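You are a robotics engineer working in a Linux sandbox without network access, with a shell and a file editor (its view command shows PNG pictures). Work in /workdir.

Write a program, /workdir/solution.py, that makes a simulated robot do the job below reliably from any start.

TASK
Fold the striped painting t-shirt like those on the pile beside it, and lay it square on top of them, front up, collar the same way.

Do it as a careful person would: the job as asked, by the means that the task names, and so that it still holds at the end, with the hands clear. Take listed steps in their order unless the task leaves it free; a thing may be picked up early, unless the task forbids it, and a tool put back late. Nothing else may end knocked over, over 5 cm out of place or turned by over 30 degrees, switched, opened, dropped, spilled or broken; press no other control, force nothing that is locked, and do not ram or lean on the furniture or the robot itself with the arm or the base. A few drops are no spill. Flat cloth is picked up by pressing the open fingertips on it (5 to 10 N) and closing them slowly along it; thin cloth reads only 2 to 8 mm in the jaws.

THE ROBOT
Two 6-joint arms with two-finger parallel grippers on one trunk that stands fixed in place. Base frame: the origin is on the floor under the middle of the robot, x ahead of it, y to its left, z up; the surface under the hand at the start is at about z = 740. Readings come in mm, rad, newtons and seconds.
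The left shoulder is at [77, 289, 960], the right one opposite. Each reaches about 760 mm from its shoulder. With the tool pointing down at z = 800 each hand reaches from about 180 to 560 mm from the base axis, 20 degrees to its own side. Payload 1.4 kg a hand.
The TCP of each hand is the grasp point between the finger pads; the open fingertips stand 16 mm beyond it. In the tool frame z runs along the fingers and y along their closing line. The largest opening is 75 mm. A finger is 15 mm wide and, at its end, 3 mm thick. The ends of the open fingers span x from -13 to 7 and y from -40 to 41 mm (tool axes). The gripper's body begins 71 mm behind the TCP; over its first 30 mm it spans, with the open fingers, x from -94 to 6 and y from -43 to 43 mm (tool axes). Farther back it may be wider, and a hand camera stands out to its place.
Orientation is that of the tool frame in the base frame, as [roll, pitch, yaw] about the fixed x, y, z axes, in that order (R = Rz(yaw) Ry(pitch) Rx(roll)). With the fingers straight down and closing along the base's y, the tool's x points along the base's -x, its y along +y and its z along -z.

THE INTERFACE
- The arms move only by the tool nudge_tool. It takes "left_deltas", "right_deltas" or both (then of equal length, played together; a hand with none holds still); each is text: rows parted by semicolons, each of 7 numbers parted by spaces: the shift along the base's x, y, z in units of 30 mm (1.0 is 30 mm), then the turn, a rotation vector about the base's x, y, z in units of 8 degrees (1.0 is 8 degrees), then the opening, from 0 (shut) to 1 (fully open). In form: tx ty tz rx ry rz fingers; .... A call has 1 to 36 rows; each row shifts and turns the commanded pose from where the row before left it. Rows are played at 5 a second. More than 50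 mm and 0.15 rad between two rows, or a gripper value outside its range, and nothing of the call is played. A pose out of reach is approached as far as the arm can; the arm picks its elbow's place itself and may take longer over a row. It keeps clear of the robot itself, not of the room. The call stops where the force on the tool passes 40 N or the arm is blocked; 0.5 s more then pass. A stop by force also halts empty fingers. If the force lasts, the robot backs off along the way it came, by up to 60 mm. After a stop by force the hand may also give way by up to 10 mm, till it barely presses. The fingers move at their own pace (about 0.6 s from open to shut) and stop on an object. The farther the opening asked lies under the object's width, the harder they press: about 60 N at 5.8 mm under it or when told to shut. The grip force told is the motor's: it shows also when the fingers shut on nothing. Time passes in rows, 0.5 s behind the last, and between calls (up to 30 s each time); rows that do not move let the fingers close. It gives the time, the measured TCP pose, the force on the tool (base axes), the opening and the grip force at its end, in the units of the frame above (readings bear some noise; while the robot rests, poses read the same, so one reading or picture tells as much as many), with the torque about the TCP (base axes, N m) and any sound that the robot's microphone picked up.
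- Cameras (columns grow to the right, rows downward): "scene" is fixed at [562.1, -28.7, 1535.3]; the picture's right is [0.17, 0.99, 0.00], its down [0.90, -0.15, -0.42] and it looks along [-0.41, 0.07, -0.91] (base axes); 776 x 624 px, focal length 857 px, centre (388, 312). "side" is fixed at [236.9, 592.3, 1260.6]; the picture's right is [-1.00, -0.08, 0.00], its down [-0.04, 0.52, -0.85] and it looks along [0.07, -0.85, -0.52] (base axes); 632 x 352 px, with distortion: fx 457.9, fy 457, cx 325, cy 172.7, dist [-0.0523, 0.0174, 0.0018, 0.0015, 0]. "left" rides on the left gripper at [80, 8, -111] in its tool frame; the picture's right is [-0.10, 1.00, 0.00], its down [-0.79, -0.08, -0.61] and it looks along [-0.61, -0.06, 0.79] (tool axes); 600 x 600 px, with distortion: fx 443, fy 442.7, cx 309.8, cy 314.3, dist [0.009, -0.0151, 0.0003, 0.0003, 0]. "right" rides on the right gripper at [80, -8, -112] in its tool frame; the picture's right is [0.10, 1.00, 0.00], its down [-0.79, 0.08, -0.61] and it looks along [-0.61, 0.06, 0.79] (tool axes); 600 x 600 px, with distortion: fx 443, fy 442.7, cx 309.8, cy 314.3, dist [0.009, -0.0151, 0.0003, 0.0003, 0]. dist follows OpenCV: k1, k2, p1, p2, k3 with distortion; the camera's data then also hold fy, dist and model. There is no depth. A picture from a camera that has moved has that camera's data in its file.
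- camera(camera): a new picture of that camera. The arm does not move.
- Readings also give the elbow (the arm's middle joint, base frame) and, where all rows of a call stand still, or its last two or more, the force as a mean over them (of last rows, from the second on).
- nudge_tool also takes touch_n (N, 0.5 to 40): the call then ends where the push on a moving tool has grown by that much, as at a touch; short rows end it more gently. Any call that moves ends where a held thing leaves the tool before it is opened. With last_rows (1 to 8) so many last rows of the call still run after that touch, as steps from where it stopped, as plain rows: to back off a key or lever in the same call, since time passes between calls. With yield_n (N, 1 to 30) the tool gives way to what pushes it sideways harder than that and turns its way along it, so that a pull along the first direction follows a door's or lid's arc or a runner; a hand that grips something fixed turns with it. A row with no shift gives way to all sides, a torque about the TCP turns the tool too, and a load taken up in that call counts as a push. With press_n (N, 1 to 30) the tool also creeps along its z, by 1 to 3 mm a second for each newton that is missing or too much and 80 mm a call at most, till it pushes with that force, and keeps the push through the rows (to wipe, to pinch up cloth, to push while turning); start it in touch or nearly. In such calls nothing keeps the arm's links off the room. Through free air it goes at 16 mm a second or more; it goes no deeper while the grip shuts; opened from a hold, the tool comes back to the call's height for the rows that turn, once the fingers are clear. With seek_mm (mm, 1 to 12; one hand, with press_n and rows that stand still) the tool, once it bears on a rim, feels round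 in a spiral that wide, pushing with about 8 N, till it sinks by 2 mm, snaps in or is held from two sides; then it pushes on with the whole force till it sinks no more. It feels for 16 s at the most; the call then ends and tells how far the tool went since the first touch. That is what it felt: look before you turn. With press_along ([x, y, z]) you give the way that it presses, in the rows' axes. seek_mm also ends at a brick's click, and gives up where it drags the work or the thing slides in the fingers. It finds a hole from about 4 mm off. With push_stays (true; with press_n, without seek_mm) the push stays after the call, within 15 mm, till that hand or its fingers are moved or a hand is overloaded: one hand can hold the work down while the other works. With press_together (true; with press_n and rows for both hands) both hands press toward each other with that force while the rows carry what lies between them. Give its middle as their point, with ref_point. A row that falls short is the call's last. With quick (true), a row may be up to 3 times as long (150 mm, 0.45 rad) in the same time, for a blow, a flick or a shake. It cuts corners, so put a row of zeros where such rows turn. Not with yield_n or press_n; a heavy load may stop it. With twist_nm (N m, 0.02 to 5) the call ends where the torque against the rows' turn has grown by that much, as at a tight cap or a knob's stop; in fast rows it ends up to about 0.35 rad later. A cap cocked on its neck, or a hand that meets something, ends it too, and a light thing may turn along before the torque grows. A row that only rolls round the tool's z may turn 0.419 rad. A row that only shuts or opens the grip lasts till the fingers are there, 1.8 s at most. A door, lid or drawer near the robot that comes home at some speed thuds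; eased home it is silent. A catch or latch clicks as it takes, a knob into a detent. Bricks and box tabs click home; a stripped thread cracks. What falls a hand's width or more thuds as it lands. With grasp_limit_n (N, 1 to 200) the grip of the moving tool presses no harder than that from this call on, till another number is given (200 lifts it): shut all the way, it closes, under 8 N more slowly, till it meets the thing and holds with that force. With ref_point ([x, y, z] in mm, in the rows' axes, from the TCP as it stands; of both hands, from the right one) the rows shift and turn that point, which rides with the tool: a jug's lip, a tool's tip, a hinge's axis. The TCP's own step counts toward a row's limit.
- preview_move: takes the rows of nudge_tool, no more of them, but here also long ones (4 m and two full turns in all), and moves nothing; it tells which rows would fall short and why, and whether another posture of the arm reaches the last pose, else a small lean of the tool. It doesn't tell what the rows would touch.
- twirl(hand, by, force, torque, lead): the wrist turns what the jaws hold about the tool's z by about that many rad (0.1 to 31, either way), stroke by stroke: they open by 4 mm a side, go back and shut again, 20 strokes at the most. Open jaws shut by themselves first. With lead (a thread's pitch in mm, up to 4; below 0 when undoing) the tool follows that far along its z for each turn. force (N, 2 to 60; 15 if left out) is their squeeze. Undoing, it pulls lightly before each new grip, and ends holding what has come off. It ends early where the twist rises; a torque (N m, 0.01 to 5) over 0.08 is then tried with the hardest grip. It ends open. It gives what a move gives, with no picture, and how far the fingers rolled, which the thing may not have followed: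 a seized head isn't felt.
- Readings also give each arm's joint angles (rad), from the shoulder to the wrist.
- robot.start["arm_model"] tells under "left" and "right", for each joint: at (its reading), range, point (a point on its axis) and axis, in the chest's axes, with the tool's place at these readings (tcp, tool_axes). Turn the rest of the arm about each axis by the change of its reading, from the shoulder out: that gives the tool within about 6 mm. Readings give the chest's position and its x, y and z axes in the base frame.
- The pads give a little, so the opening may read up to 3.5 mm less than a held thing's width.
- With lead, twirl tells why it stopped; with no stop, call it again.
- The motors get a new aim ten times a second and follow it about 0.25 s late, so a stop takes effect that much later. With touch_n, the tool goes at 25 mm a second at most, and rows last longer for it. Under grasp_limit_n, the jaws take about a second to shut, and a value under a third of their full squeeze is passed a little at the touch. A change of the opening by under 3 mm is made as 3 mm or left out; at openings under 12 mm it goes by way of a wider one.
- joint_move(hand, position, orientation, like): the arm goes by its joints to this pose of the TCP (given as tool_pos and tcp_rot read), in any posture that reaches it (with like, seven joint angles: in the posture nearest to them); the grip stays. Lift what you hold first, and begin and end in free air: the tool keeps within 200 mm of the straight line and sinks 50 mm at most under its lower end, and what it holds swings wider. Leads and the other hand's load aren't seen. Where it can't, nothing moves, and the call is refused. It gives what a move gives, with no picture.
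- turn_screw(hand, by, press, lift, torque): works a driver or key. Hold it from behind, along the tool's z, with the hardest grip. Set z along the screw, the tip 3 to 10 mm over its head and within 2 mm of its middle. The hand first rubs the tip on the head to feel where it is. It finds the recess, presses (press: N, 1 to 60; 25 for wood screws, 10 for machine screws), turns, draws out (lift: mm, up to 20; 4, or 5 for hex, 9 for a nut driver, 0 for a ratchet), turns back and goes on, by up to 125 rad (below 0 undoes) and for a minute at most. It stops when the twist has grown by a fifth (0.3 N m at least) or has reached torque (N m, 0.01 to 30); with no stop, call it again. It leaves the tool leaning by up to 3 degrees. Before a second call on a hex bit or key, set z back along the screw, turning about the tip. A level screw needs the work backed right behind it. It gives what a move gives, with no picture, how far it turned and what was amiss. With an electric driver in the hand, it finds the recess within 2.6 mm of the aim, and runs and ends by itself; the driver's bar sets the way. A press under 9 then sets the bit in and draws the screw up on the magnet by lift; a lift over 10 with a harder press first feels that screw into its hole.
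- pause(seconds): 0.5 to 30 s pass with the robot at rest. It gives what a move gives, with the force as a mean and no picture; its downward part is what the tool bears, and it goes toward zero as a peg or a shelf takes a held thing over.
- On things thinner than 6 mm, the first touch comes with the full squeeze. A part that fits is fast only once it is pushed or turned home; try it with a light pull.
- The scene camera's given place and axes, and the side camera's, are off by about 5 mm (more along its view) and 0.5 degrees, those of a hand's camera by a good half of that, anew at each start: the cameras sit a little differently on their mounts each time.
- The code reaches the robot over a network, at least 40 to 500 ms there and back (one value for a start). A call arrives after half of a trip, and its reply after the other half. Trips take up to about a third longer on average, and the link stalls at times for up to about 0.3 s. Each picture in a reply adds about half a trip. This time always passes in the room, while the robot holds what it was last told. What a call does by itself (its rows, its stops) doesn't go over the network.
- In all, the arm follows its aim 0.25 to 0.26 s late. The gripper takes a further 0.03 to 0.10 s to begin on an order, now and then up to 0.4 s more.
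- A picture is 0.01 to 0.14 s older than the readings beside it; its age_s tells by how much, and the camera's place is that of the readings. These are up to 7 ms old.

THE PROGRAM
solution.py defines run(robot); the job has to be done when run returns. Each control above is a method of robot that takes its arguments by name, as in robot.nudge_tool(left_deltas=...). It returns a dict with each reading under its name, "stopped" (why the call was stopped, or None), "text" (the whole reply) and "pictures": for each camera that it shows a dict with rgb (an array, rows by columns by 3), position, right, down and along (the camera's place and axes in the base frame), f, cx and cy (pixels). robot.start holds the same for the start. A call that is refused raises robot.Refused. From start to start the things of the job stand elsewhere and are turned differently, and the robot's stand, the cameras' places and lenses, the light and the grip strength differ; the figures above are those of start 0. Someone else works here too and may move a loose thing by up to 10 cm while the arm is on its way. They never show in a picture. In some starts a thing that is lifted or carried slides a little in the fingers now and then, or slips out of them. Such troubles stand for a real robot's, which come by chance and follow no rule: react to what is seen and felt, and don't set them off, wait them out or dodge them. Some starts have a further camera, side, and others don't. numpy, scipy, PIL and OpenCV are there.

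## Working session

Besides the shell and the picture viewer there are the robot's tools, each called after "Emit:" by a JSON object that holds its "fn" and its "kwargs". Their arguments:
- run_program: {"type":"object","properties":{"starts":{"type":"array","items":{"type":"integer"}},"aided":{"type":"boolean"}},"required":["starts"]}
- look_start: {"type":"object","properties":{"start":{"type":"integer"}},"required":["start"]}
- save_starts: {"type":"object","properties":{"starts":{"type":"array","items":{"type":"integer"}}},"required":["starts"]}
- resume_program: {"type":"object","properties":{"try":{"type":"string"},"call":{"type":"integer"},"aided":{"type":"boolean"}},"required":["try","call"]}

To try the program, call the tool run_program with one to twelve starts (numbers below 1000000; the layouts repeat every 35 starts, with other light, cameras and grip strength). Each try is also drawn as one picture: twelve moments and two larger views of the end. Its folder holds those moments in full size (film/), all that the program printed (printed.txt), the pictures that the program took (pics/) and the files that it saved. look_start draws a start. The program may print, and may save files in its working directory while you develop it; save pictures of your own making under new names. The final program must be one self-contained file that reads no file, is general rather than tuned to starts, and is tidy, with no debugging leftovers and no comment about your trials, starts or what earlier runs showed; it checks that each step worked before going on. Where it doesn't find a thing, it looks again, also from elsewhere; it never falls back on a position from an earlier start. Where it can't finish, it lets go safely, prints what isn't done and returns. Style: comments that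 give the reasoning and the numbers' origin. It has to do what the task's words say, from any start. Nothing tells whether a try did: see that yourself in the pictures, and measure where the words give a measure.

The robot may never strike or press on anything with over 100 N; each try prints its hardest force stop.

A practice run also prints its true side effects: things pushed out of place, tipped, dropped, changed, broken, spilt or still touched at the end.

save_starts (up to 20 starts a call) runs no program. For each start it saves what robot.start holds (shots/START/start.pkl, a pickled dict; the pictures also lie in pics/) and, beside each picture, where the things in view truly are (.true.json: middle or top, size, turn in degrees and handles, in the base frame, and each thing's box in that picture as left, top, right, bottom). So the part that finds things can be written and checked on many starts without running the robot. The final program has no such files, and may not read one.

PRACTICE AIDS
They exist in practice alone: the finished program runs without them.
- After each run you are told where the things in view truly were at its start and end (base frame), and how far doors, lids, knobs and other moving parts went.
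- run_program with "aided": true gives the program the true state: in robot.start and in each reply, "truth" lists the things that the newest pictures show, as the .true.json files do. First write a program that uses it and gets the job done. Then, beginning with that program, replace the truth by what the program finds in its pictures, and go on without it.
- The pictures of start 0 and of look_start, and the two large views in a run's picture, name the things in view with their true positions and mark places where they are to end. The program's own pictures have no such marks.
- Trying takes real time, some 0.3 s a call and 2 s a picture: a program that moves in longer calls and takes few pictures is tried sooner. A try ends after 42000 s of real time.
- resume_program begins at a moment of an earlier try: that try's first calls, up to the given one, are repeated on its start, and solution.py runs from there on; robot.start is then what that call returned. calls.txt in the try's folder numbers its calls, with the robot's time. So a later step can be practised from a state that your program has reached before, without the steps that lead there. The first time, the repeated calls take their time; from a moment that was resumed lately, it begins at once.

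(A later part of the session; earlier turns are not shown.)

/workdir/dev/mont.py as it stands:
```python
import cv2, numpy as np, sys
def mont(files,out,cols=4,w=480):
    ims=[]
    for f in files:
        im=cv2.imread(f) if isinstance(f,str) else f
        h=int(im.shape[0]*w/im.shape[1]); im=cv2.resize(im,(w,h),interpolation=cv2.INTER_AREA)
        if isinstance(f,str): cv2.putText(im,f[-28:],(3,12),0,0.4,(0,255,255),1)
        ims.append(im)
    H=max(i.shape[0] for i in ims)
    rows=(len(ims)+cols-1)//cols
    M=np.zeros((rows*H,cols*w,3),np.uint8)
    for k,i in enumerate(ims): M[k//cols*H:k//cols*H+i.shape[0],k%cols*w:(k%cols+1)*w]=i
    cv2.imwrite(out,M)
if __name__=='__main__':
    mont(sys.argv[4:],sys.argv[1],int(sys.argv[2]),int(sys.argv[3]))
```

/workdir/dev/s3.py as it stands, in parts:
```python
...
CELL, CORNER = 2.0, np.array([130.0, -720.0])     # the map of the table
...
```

```bash
cd /workdir; cat > dev/crop.py <<'E'
import cv2, numpy as np, sys, glob
# crop.py OUT cols x0,x1,y0,y1 scale files ; top maps are x up,y left; CORNER=(130,-720), 660x1260
out, cols = sys.argv[1], int(sys.argv[2]); x0,x1,y0,y1 = map(int, sys.argv[3].split(',')); sc=float(sys.argv[4])
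ims=[]
for f in sys.argv[5:]:
    im=cv2.imread(f); H,W=im.shape[:2]
    r0,r1=H-(x1-130),H-(x0-130); c0,c1=W-(y1+720),W-(y0+720)
    c=im[max(r0,0):r1,max(c0,0):c1].copy(); c=cv2.resize(c,None,fx=sc,fy=sc,interpolation=cv2.INTER_AREA if sc<1 else cv2.INTER_CUBIC)
    for x in range((x0//100+1)*100,x1,100): cv2.line(c,(0,int((x1-x)*sc)),(8,int((x1-x)*sc)),(0,255,255),1); cv2.putText(c,str(x),(10,int((x1-x)*sc)+4),0,.35,(0,255,255),1)
    for y in range((y0//100+1)*100,y1,100): cv2.line(c,(int((y1-y)*sc),c.shape[0]-8),(int((y1-y)*sc),c.shape[0]),(0,255,255),1); cv2.putText(c,str(y),(int((y1-y)*sc)-10,c.shape[0]-10),0,.35,(0,255,255),1)
    cv2.putText(c,f.replace('runs/',''),(40,12),0,.4,(0,255,255),1); ims.append(c)
h,w=ims[0].shape[:2]; rows=(len(ims)+cols-1)//cols
M=np.zeros((rows*h,cols*w,3),np.uint8)
for k,i in enumerate(ims): M[k//cols*h:k//cols*h+i.shape[0],k%cols*w:k%cols*w+i.shape[1]]=i
cv2.imwrite(out,M)
E
python3 dev/crop.py /tmp/a.png 3 190,650,-240,320 1 runs/012_start{1,5,20,21,23,29,11,13}/top3_R1.png
```

```text
(no output)
```

View /tmp/a.png

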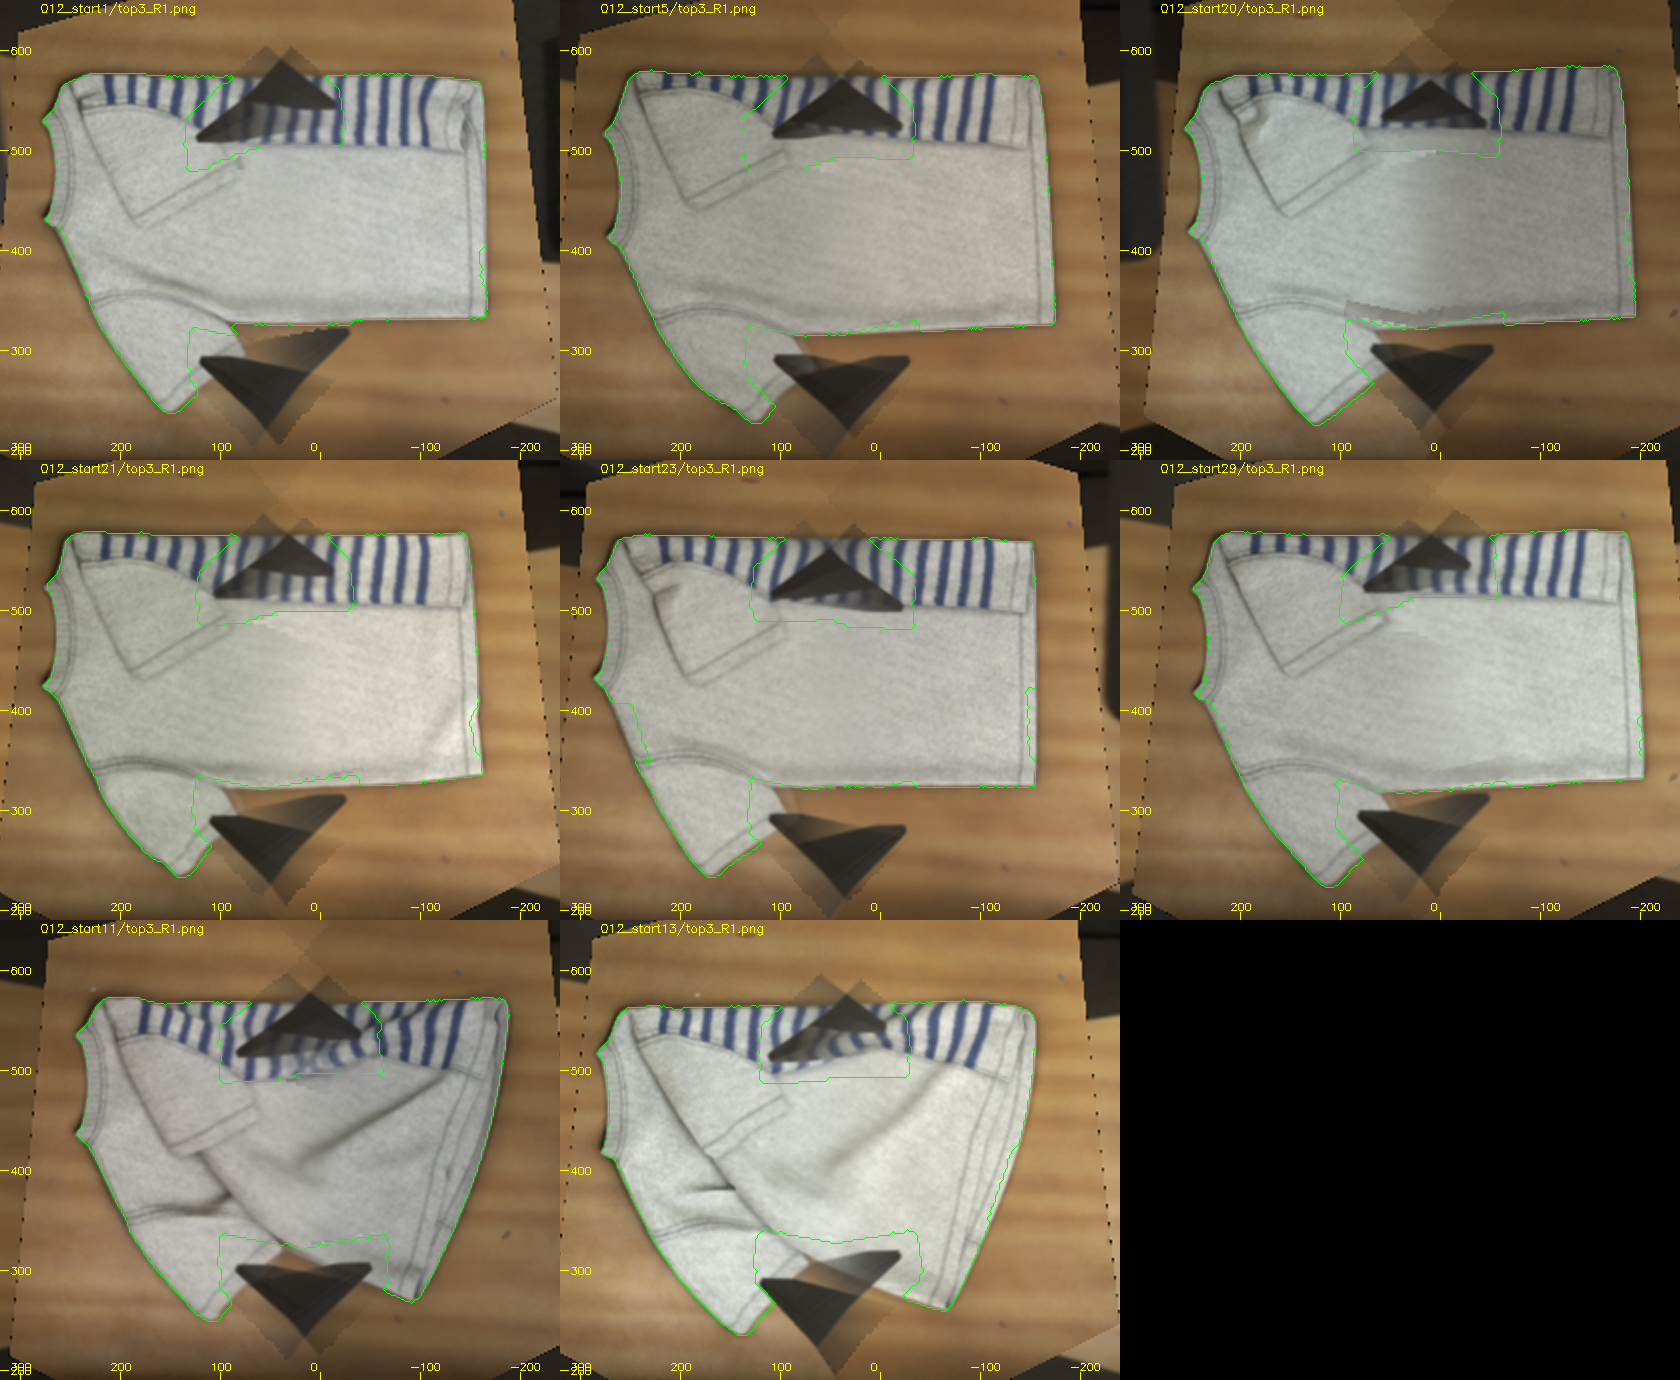

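```bash
cd /workdir; python3 dev/crop.py /tmp/a.png 3 190,650,-240,320 1 runs/012_start{1,5,20,21,23,29}/top4_S3.png; ls runs/012_start13/film runs/012_start13/pics; cat runs/012_start13/log.txt
```

```text
runs/012_start13/film:
00_0s.png
01_7s.png
02_12s.png
03_18s.png
04_25s.png
05_32s.png
06_43s.png
07_52s.png
08_54s.png
09_60s.png
10_61s.png
11_63s.png

runs/012_start13/pics:
000_left.json
000_left.png
000_right.json
000_right.png
000_scene.json
000_scene.png
000_side.json
000_side.png
002_left.json
002_left.png
003_right.json
003_right.png
006_left.json
006_left.png
007_right.json
007_right.png
009_left.json
009_left.png
010_right.json
010_right.png
015_right.json
015_right.png
017_right.json
017_right.png
020_left.json
020_left.png
021_right.json
021_right.png
024_left.json
024_left.png
025_right.json
025_right.png
029_scene.json
029_scene.png
030_left.json
030_left.png
031_right.json
031_right.png
035_left.json
035_left.png
036_right.json
036_right.png
037_scene.json
037_scene.png
038_side.json
038_side.png
040_left.json
040_left.png
041_right.json
041_right.png
044_scene.json
044_scene.png
045_side.json
045_side.png
046_left.json
046_left.png
047_right.json
047_right.png
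.. look slack/stand/table/gap [  8. 204. 278. 181.] rows [7, 0, 0, 6] of 12 end [ 410.  235. 1000.  -90.    2.    3.  410. -175. 1000.   90.    1.   -4.]
[look] rows 12 t=3.5 real 8  
     off [ 0.3 -1.6 -3.1 -1.3  0.2 -0.1] F [5.1, -0.6, 2.3] [-1.1, -0.5, -2.6] w [74.9 74.9]
.. cal slack/stand/table/gap [ 12. 178. 217.  96.] rows [0, 6, 6, 5] of 7 end [ 390.   10.  900.  -45.   25.    0.  520. -130.  880.   45.   15.    0.]
[cal] rows 7 t=7.2 real 7  
     off [-0.5  0.3  2.8 -2.8  0.4  1. ] F [-4.3, 4.8, -1.4] [-6.7, -1.8, 0.1] w [74.9 74.9]
.. cal slack/stand/table/gap [  9. 152. 217.  98.] rows [4, 9, 9, 0] of 10 end [540. 210. 880. -45.  15.   0. 350.  60. 900.  30.  20.   0.]
[cal] rows 10 t=11.4 real 8  
     off [-2.9 -0.4  1.5  0.2 -0.9  2.3] F [-9.0, 0.9, -2.1] [-4.5, -6.2, -1.1] w [74.9 74.9]
    shirt [246.  -30.2  12.9] [array([ 51., 100.]), array([ 60., 100.]), array([ 33., 100.]), array([ 32., 100.]), array([ 29., 100.]), array([ 31., 100.])] [[ 0.8 -1.6  1.2  0.5 -1.3  3.6]
 [ 0.4  0.6  0.1 -1.4  0.5  1.5]]
.. aside slack/stand/table/gap [  8. 157. 233.  67.] rows [4, 0, 0, 4] of 5 end [ 400.  250. 1000.  -46.    3.    3.  350.   60.  900.   30.   20.    0.]
[aside] rows 5 t=15.2 real 7  
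     off [ 1.5  0.6 -2.2 -0.6  2.2  1.2] F [-0.5, -0.5, -1.3] [-0.7, 0.6, 0.2] w [74.9 74.9]
.. see pile slack/stand/table/gap [  8. 185. 251.  89.] rows [6, 0, 0, 0] of 10 end [ 400.  250. 1000.  -46.    3.    3.  370. -300. 1050.   93.  -17.  -11.]
[see pile] rows 10 t=18.2 real 8  
     off [ 0.3  0.  -2.4  1.6  2.1 -0.1] F [0.3, 1.1, 0.5] [4.5, 2.6, 2.8] w [74.9 74.9]
.. see pile slack/stand/table/gap [  8. 277. 336. 382.] rows [3, 3, 3, 0] of 4 end [ 400.  250. 1000.  -46.    3.    3.  370. -470. 1050.   90.  -21.   -2.]
[see pile] rows 4 t=20.6 real 5  
     off [ 0.3 -0.1 -2.3 -2.6  1.2  0.9] F [-1.1, 0.9, -2.1] [-0.2, 0.7, 0.6] w [74.9 74.9]
    pile [ 328.5 -417.5    0.8  226.7  186.6] [ 99.7 100. ]
VARIANT A (92, 250) (44, 10, 40) (50, 10, 35, (-30, 40), (10, 40)) (56, 8, 13, 40, (-45, 45), (50, 45))
    pinch [602.6 148.8 257.   64.9] [ 2.7 19.7 -0.  37.9 -8.   0. ]
.. hover slack/stand/table/gap [ 8. 82. 96. 62.] rows [2, 14, 14, 14] of 15 end [603. 149. 785.   4.  29.  -2. 257.  65. 785.  38.  -8.  -0.]
[hover] rows 15 t=25.4 real 11  
     off [-2.1 -0.1 -4.9  0.6 -1.9  1. ] F [3.8, -0.1, 0.7] [-3.9, -8.0, -0.6] w [36.3 36.3]
    shirt [244.9 -31.1  12.8] [array([ 51., 100.]), array([ 60., 100.]), array([ 33., 100.]), array([ 32., 100.]), array([ 28., 100.]), array([ 31., 100.]), array([ 15., 100.]), array([ 12., 100.])] [[ 0.6 -1.7  1.2  0.6 -1.3  3.4]
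 [ 0.1  0.7 -0.  -1.2  0.6  1.4]]
.. pinch slack/stand/table/gap [36. 39. 51. 61.] rows [0, 3, 3, 3] of 11 end [602. 147. 740.   4.  29.  -2. 256.  64. 740.  38.  -8.  -0.]
[pinch] rows 11 t=31.7 real 213  
     off [0.6 3.4 2.9 0.8 1.  6.8] F [-5.1, 1.9, 11.4] [-1.4, -2.7, 9.5] w [2.7 2. ]
.. R1 slack/stand/table/gap [ 7. 55. 72. 59.] rows [6, 0, 0, 1] of 38 end [ 556.  220.  762.   60.    0.   -0.  556. -136.  762.   91.    1.   -6.]
[R1] rows 36 t=41.3 real 325  
[R1] rows 3 t=42.8 real 56  
     off [-1.4 -7.4  3.9 -1.4  6.6  0.7] F [-1.6, -1.0, 0.3] [-13.2, -5.2, 1.1] w [2.3 1.6]
.. release slack/stand/table/gap [  8. 343.  96. 170.] rows [3, 1, 0, 1] of 4 end [ 556.  220.  832.   61.    1.   -4.  556. -136.  832.   91.    1.   -9.]
[release] rows 4 t=47.1 real 96  
     off [ 0.1 -0.1 -5.1 -0.5  1.4 -4. ] F [13.8, -2.1, -0.3] [0.7, 0.9, 0.0] w [26.5 25.7]
.. look slack/stand/table/gap [  8. 284. 174. 184.] rows [4, 18, 0, 0] of 19 end [ 410.  247. 1000.  -91.    2.    2.  410. -163. 1000.   90.    1.   -5.]
[look] rows 19 t=52.0 real 13  
     off [ 1.6  1.5 -2.6  0.4  1.9 -2.3] F [5.7, -1.9, 2.9] [-2.4, -0.9, -1.6] w [72.5 72.5]
    R1 box [ 234. -156.] [570. 282.]
    edges [235.1 139.3 260.  -58. ] crease [ 24.3 482.7]
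    pinch [248.4 132.6 273.  -60.4] [-113.2    4.8    0.    66.8    5.1    0. ]
.. hover slack/stand/table/gap [ 17.  42. 122.  21.] rows [0, 7, 7, 5] of 8 end [ 248.  133.  785. -114.    5.    1.  273.  -60.  785.   66.    6.    1.]
[hover] rows 8 t=57.4 real 8  
     off [-0.1 -1.2  1.2  1.6  1.7  2.5] F [-0.7, -1.2, 1.7] [0.9, 0.3, 3.5] w [44.5 43.7]
.. pinch slack/stand/table/gap [39. 18. 77. 28.] rows [3, 3, 3, 0] of 11 end [ 265.  126.  740. -114.    5.    1.  289.  -67.  740.   66.    6.    1.]
[pinch] rows 11 t=60.3 real 24  ["left hand out of reach, approached as far as the arm can: row 3 (row 3: the arm would meet the robot's body; short by 4.0 mm and 0.0 rad)"]
     tips [243.5 135.7 744.2 270.3 -62.9 742.6] w [44.5 43.7]
FAILED a move was stopped: out of reach
```

View /tmp/a.png

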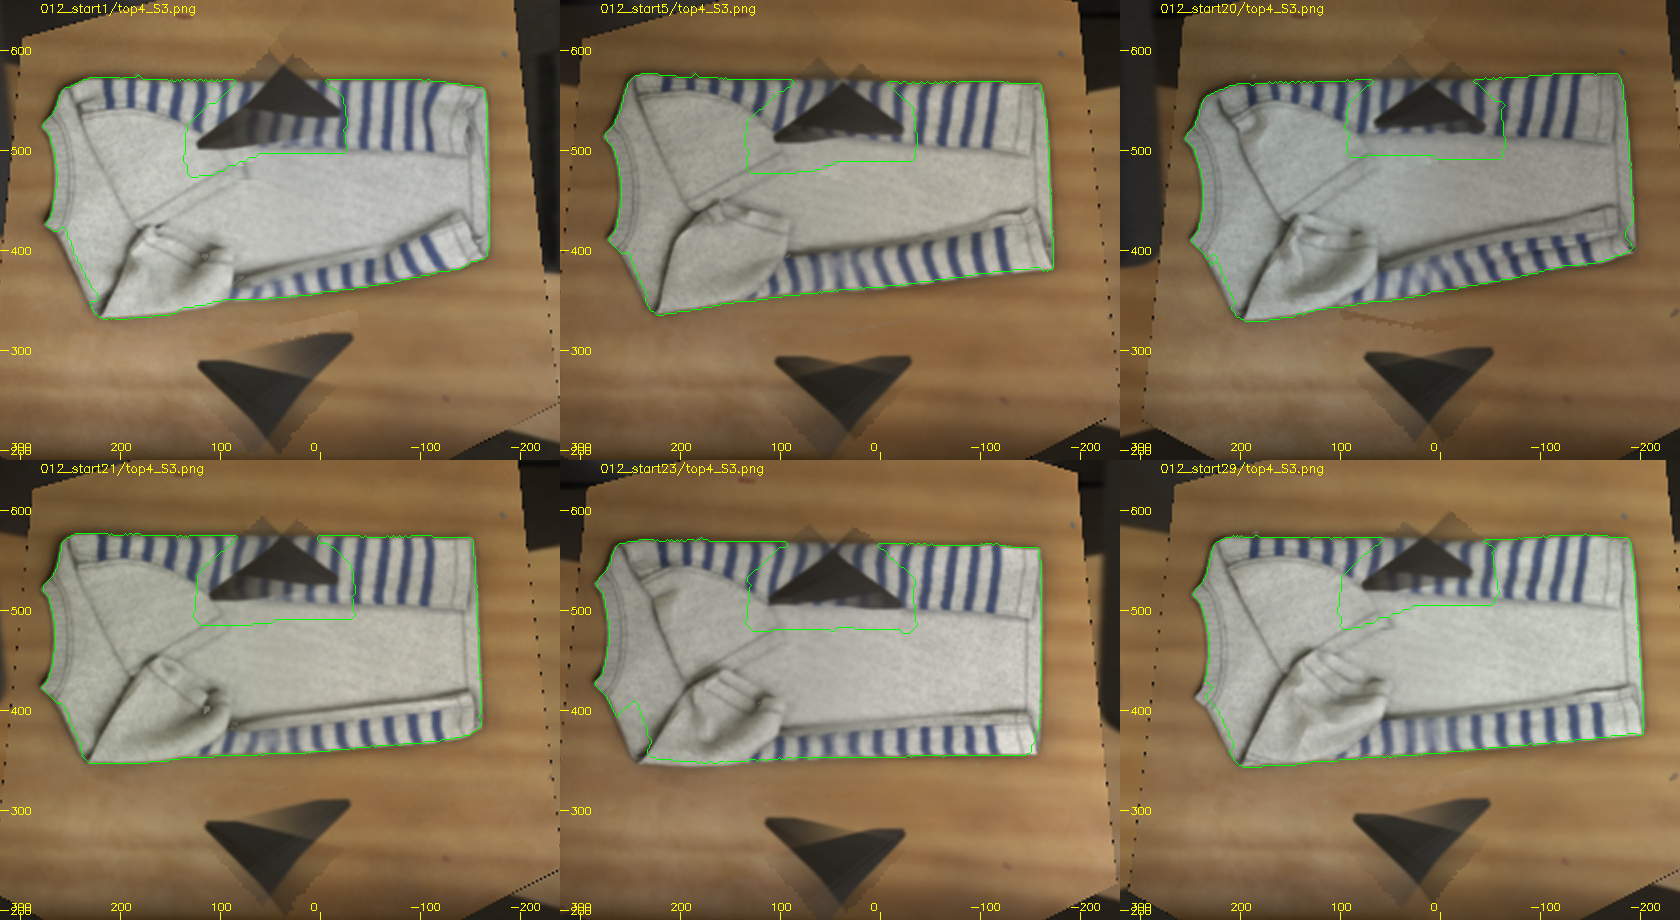

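View /workdir/runs/012_start13/film.png

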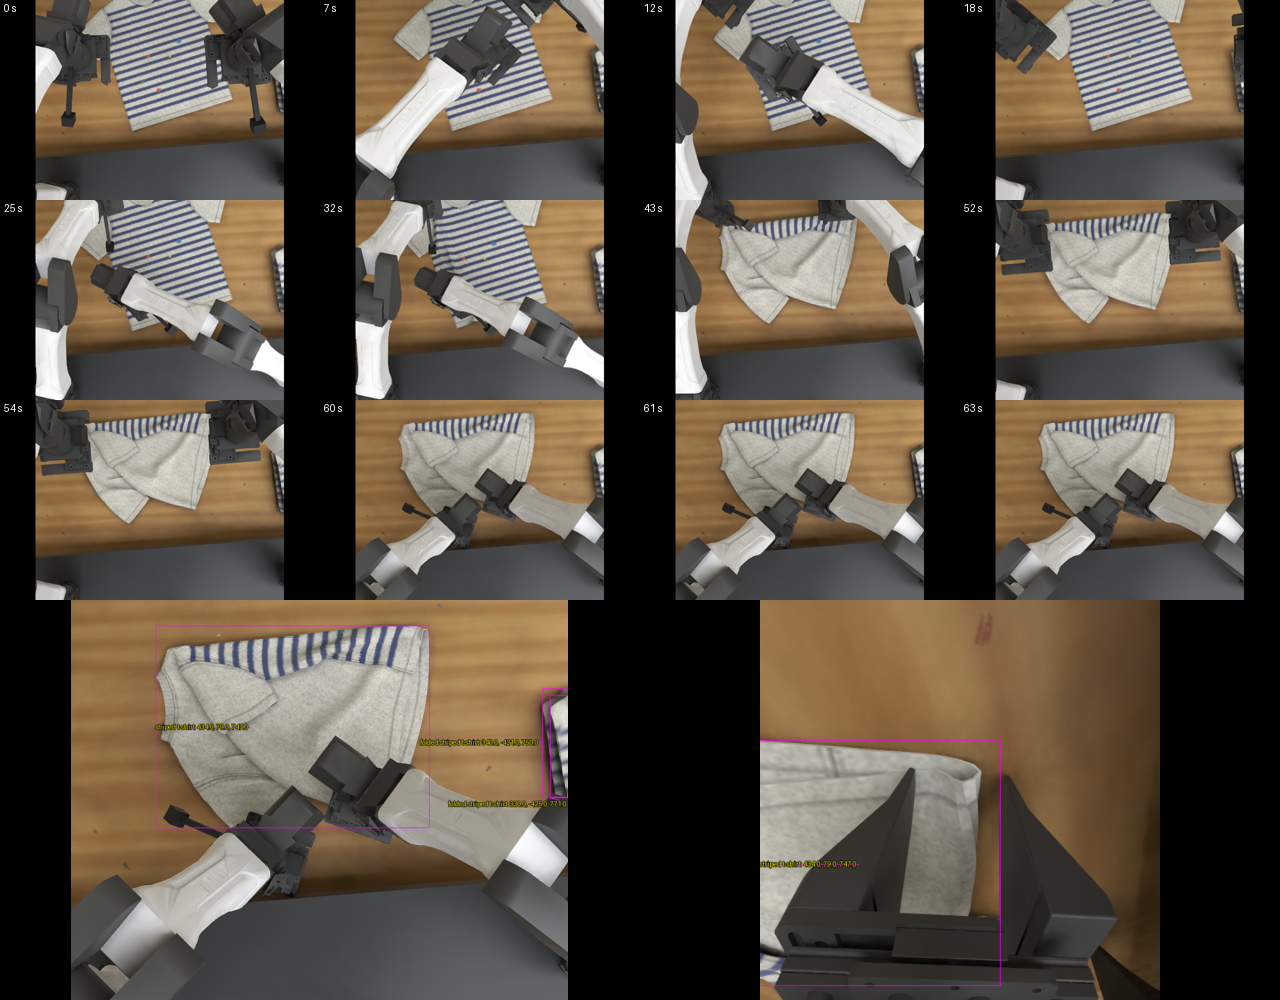

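```bash
cd /workdir; for s in 1 5 8 11 13 20 21 23 29; do echo == $s; grep -E -A1 "^\[pinch\]" runs/012_start$s/log.txt | grep off; grep -E "^    pinch" runs/012_start$s/log.txt | head -1; grep -A1 "^    shirt" runs/012_start$s/log.txt | tail -2 | sed 's/.*\[\[/[[/' | tr -d '\n'; echo; done
```

```text
== 1
     off [ 0.5 -1.9  7.5  0.1 -0.7  7.8] F [-4.4, 3.1, 11.5] [3.1, 3.0, 8.5] w [3.4 2.3]
     off [-3.6  0.8  2.2 -4.8 -2.6  2.1] F [-3.7, 1.6, 12.3] [-2.7, -0.5, 8.6] w [2.8 3.2]
     off [ 1.  -9.8 12.6 -1.  -4.3  1.2] F [-2.2, 1.3, 14.4] [1.4, -0.2, 11.4] w [4.4 3.4]
     off [-2.2  3.1  2.4  1.4  3.8  1.4] F [0.3, 0.9, 13.6] [-1.8, -1.7, 14.2] w [3.5 5.2]
    pinch [567.   91.5 210.5  82. ] [ -9.3  17.1  -0.   25.1 -18.1   0. ]
[[ 0.6 -1.   1.2  3.3 -0.1  2.7] [-0.2  0.2  0.4 -1.3  1.4 -2.7]]
== 5
     off [-5.   3.7  1.4  1.4  0.6  3.4] F [-0.3, 1.4, 8.4] [0.4, -0.4, 8.3] w [2.7 3.1]
     off [-1.7  2.1  4.2 -7.2 -3.5  0.4] F [-2.7, 0.3, 12.9] [-3.5, -0.2, 9.0] w [3.8 2.3]
     off [  5.8 -11.4  16.6  -0.7  -7.5   1.6] F [-0.1, -2.0, 13.9] [-2.8, -2.4, 11.6] w [3.8 4.2]
     off [-0.9  3.1  2.   3.7  2.4  2.9] F [1.3, 0.5, 19.9] [-4.1, -3.8, 19.9] w [3.8 4.2]
    pinch [557.3 192.8 233.7  46.5] [13.8  3.1 -0.  48.6 -8.   0. ]
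[[ 0.3 -1.   1.6  4.2 -0.9  0.6] [ 0.1  0.4  0.7  0.4 -0.3  2.9]]
== 8
     off [ 2.5 -2.9  2.7  3.  -4.3  8.6] F [-5.5, 0.6, 10.1] [3.4, 1.9, 11.3] w [3.1 0. ]
    pinch [610.5 171.6 254.3 154. ] [-8.3 25.4 -0.1 23.3 -2.5  3.6]
[[ 0.3 -1.2  0.7  0.6  0.7 -0.6] [ 0.7  0.9  0.8  2.  -0.4 -2. ]]
== 11
     off [ 5.6 -5.7  7.1  1.6 -2.2  5.6] F [-0.9, 0.2, 11.5] [-1.4, -2.6, 9.8] w [3.  1.5]
     off [-4.3  4.2  2.6 -6.4 -1.2  1. ] F [-3.7, 0.9, 11.3] [-3.3, 0.6, 11.3] w [3.5 2.2]
     off [-0.4  5.1  0.8  2.4  6.4  3.5] F [2.6, 0.1, 10.9] [0.3, 3.0, 12.2] w [2.  5.5]
     off [-2.6 -3.   3.4  2.  -8.9  0.6] F [0.1, 0.7, 16.2] [0.8, 1.0, 13.4] w [3.  4.2]
    pinch [618.3 183.5 262.3 162.6] [-7.8 24.5 -0.1 40.2  5.5  1.2]
[[ 0.1 -0.9  1.1  2.1  0.7 -4.5] [ 0.6 -0.2  0.4  0.3 -2.3 -2.4]]
== 13
     off [0.6 3.4 2.9 0.8 1.  6.8] F [-5.1, 1.9, 11.4] [-1.4, -2.7, 9.5] w [2.7 2. ]
    pinch [602.6 148.8 257.   64.9] [ 2.7 19.7 -0.  37.9 -8.   0. ]
[[ 0.6 -1.7  1.2  0.6 -1.3  3.4] [ 0.1  0.7 -0.  -1.2  0.6  1.4]]
== 20
     off [-4.2  3.  -0.1  0.4 -0.6  6.5] F [-2.9, 0.0, 11.1] [2.2, 3.1, 9.1] w [3.1 3.1]
     off [-6.5  2.4  0.9 -5.2 -2.3  1.9] F [-3.1, 0.1, 9.8] [-4.0, -0.1, 9.0] w [2.2 3.4]
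     off [-0.6  8.4 -1.   3.4  7.8  8.3] F [3.4, 0.5, 10.2] [0.0, 0.5, 12.7] w [3.4 3.6]
    pinch [579.9 182.9 240.   78.2] [ 6.3 14.8 -0.  41.4 -8.   0. ]
[[ 0.2 -1.   0.8 -0.9  1.7 -4.2] [ 0.6  0.8  0.8 -0.6  0.2 -0.6]]
== 21
     off [-3.3  3.3  2.  -2.9 -0.9  8.8] F [-0.1, 0.3, 9.5] [2.2, 1.3, 10.0] w [2.9 3.1]
     off [-3.6 -0.3  3.  -6.  -4.5  2.1] F [-2.6, 0.0, 11.5] [-2.9, -0.1, 9.5] w [1.8 2.9]
     off [ 2.7 -4.9  6.5  0.8 -5.5  2.6] F [-1.3, -0.3, 14.2] [2.7, -0.2, 11.9] w [4.6 3.7]
     off [-2.   3.3  0.9  3.9  6.5  5.5] F [0.9, 0.9, 15.9] [-2.8, -2.0, 16.7] w [3.5 4.4]
    pinch [564.2 173.8 208.1 151.4] [ -7.1  10.   -0.   -4.7 -21.9   1.4]
[[ 1.  -0.6  0.8  0.3 -1.   1.4] [ 0.1  0.2  0.5 -0.4  0.7  3.1]]
== 23
     off [-3.   0.8  2.1 -1.6 -2.6 10.6] F [-1.0, 0.3, 10.3] [2.4, 1.6, 9.4] w [3.2 3. ]
     off [-5.5  2.4  2.7 -7.5 -2.1  0.7] F [-3.8, -1.4, 11.1] [-5.1, -0.6, 10.3] w [2.3 2.9]
     off [-1.6 -1.4  5.4 -1.9 -4.   2.9] F [-1.5, -0.7, 12.2] [2.7, 0.6, 11.1] w [0.  2.3]
    pinch [555.7 139.6 198.9 130.5] [ -9.2  11.7  -0.    7.8 -25.3   0.6]
[[ 0.3 -0.9  0.9  0.8 -0.8 -2.3] [ 1.1  0.3  1.   2.5 -2.8  1.6]]
== 29
     off [-1.3  1.3  2.9  0.5 -2.1  8.8] F [-1.9, 0.4, 10.6] [2.3, 3.8, 9.1] w [3.  3.3]
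     off [-3.7  2.   0.5 -7.2 -1.7  2.3] F [-1.9, -1.1, 10.9] [-3.6, 0.2, 10.0] w [1.9 3. ]
     off [-4.1  5.1  0.7  0.7  2.1  1. ] F [8.9, 0.0, 9.9] [-1.1, 1.1, 12.1] w [2.2 4.4]
    pinch [586.6 185.1 243.2  92.1] [ 4.4 13.9 -0.  39.4 -8.   0. ]
[[ 0.3 -1.2  0.9  1.6  1.1  2.8] [-0.1  1.4 -0.1 -4.8  1.  -1.6]]
```

```bash
cd /workdir; python3 dev/crop.py /tmp/a.png 3 250,650,-200,300 1.1 runs/012_start{1,5,21}/top5_S4.png; python3 dev/crop.py /tmp/b.png 3 150,550,-450,50 1.1 runs/012_start{1,5,21}/top7_done.png; python3 -c "
import cv2,numpy as np
cv2.imwrite('/tmp/a.png',np.vstack([cv2.imread('/tmp/a.png'),cv2.imread('/tmp/b.png')]))"
```

```text
(no output)
```

View /tmp/a.png

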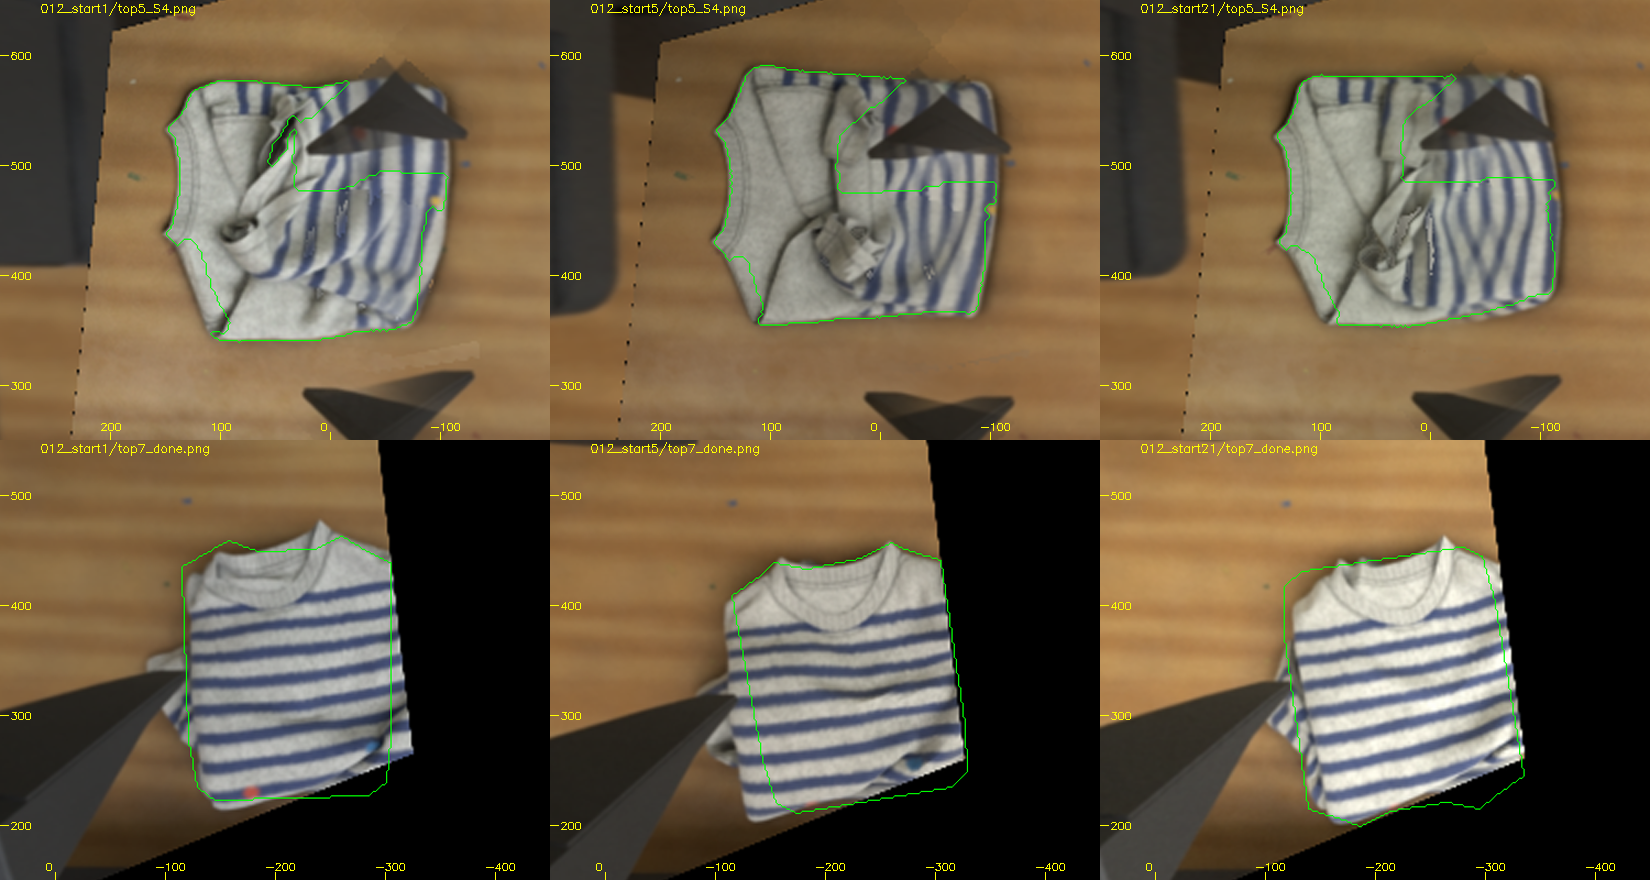

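```bash
cd /workdir; ls runs/012_start5/pics/*.png | tr '\n' ' ' | sed 's/runs\/012_start5\/pics\///g'; echo; sed -n '/S3 box/,/S4 box/p' runs/012_start5/log.txt
```

```text
000_left.png 000_right.png 000_scene.png 000_side.png 002_left.png 003_right.png 006_left.png 007_right.png 009_left.png 010_right.png 014_right.png 016_right.png 019_left.png 020_right.png 023_left.png 024_right.png 028_scene.png 029_left.png 030_right.png 034_left.png 035_right.png 036_scene.png 037_side.png 039_left.png 040_right.png 043_left.png 044_right.png 046_scene.png 047_left.png 048_right.png 051_left.png 052_right.png 053_scene.png 054_side.png 056_left.png 057_right.png 060_left.png 061_right.png 063_scene.png 064_side.png 066_scene.png 067_left.png 068_right.png 071_left.png 072_right.png 073_scene.png 074_side.png 081_right.png 083_left.png 084_right.png 087_left.png 088_right.png 091_scene.png 092_side.png 093_left.png 094_right.png 096_scene.png 097_left.png 098_right.png 103_right.png 104_scene.png 105_side.png 107_right.png 112_right.png 113_scene.png 114_side.png 
    S3 box [ 334. -174.] [576. 274.]
    hem [ 381.8 -171.4  563.8 -159.8] shoulders [572.7 242.8 337.2 224.3] tips 278.7987101706859
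    pinch [ 394.3 -163.3  556.1 -148.2] [-45.5  26.    0.   44.5  10.   -0. ]
.. hover slack/stand/table/gap [  7.  98. 105.  47.] rows [7, 8, 10, 10] of 11 end [ 394. -163.  786.  -46.   26.    0.  556. -148.  786.   45.   12.   -1.]
[hover] rows 11 t=56.4 real 9  
     off [ 2.   1.8  2.4  0.6 -3.   4.7] F [-6.1, 10.1, 0.4] [-10.4, -4.2, 0.4] w [49.8 49.8]
.. pinch slack/stand/table/gap [22. 95. 60. 37.] rows [0, 3, 3, 9] of 11 end [ 409. -149.  741.  -46.   26.    0.  542. -134.  741.   45.   12.   -1.]
[pinch] rows 11 t=59.5 real 87  
     off [  5.8 -11.4  16.6  -0.7  -7.5   1.6] F [-0.1, -2.0, 13.9] [-2.8, -2.4, 11.6] w [3.8 4.2]
    length 398.98825351892276 held 28.284271247461902 reach 198.48899344171167 other end at [474.9  57.6]
.. slide slack/stand/table/gap [  7. 112.  74.  21.] rows [8, 0, 0, 8] of 9 end [ 407. -140.  984.  -46.   35.   -1.  539. -141.  984.   45.   22.   -5.]
[slide] rows 9 t=62.3 real 87  
     off [ 3.3  1.7 -1.7 -1.2 -0.3 -2.7] F [6.2, -9.4, 3.3] [13.1, 3.9, 4.7] w [3.6 4.2]
.. S4 slack/stand/table/gap [  7. 123.  76.  23.] rows [9, 8, 9, 0] of 10 end [408.  25. 772. -46.  32.   0. 541.  24. 772.  45.  22.  -4.]
[S4] rows 10 t=65.2 real 81  
     off [ 3.5 -4.4  5.2 -0.4 -3.3  2. ] F [1.5, -1.9, 2.1] [-11.9, -8.1, 1.1] w [3.6 4.2]
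.. release slack/stand/table/gap [  8. 123.  76.  34.] rows [3, 0, 0, 3] of 4 end [408.  25. 842. -46.  32.   0. 541.  24. 842.  46.  25.  -7.]
[release] rows 4 t=66.9 real 39  
     off [-2.4  0.6 -4.1 -0.7 -1.3 -6.5] F [0.0, 0.8, -1.9] [-1.5, -1.0, -3.1] w [29.6 30.2]
.. look slack/stand/table/gap [  8. 158. 176.  30.] rows [7, 0, 0, 1] of 8 end [ 410.  153. 1000.  -90.    0.    0.  410. -257. 1000.   90.    0.   -1.]
[look] rows 8 t=69.2 real 14  
     off [-2.6 -0.9 -2.8  0.7  3.6 -0.3] F [-6.7, 3.8, -4.7] [4.5, 1.2, 1.2] w [75. 75.]
    S4 box [ 354. -106.] [590. 150.]
```

```bash
cd /workdir/runs/012_start5/pics; python3 /workdir/dev/mont.py /tmp/a.png 4 400 056_left.png 060_left.png 067_left.png 064_side.png 057_right.png 061_right.png 068_right.png 074_side.png 063_scene.png 066_scene.png 073_scene.png 092_side.png
```

```text
(no output)
```

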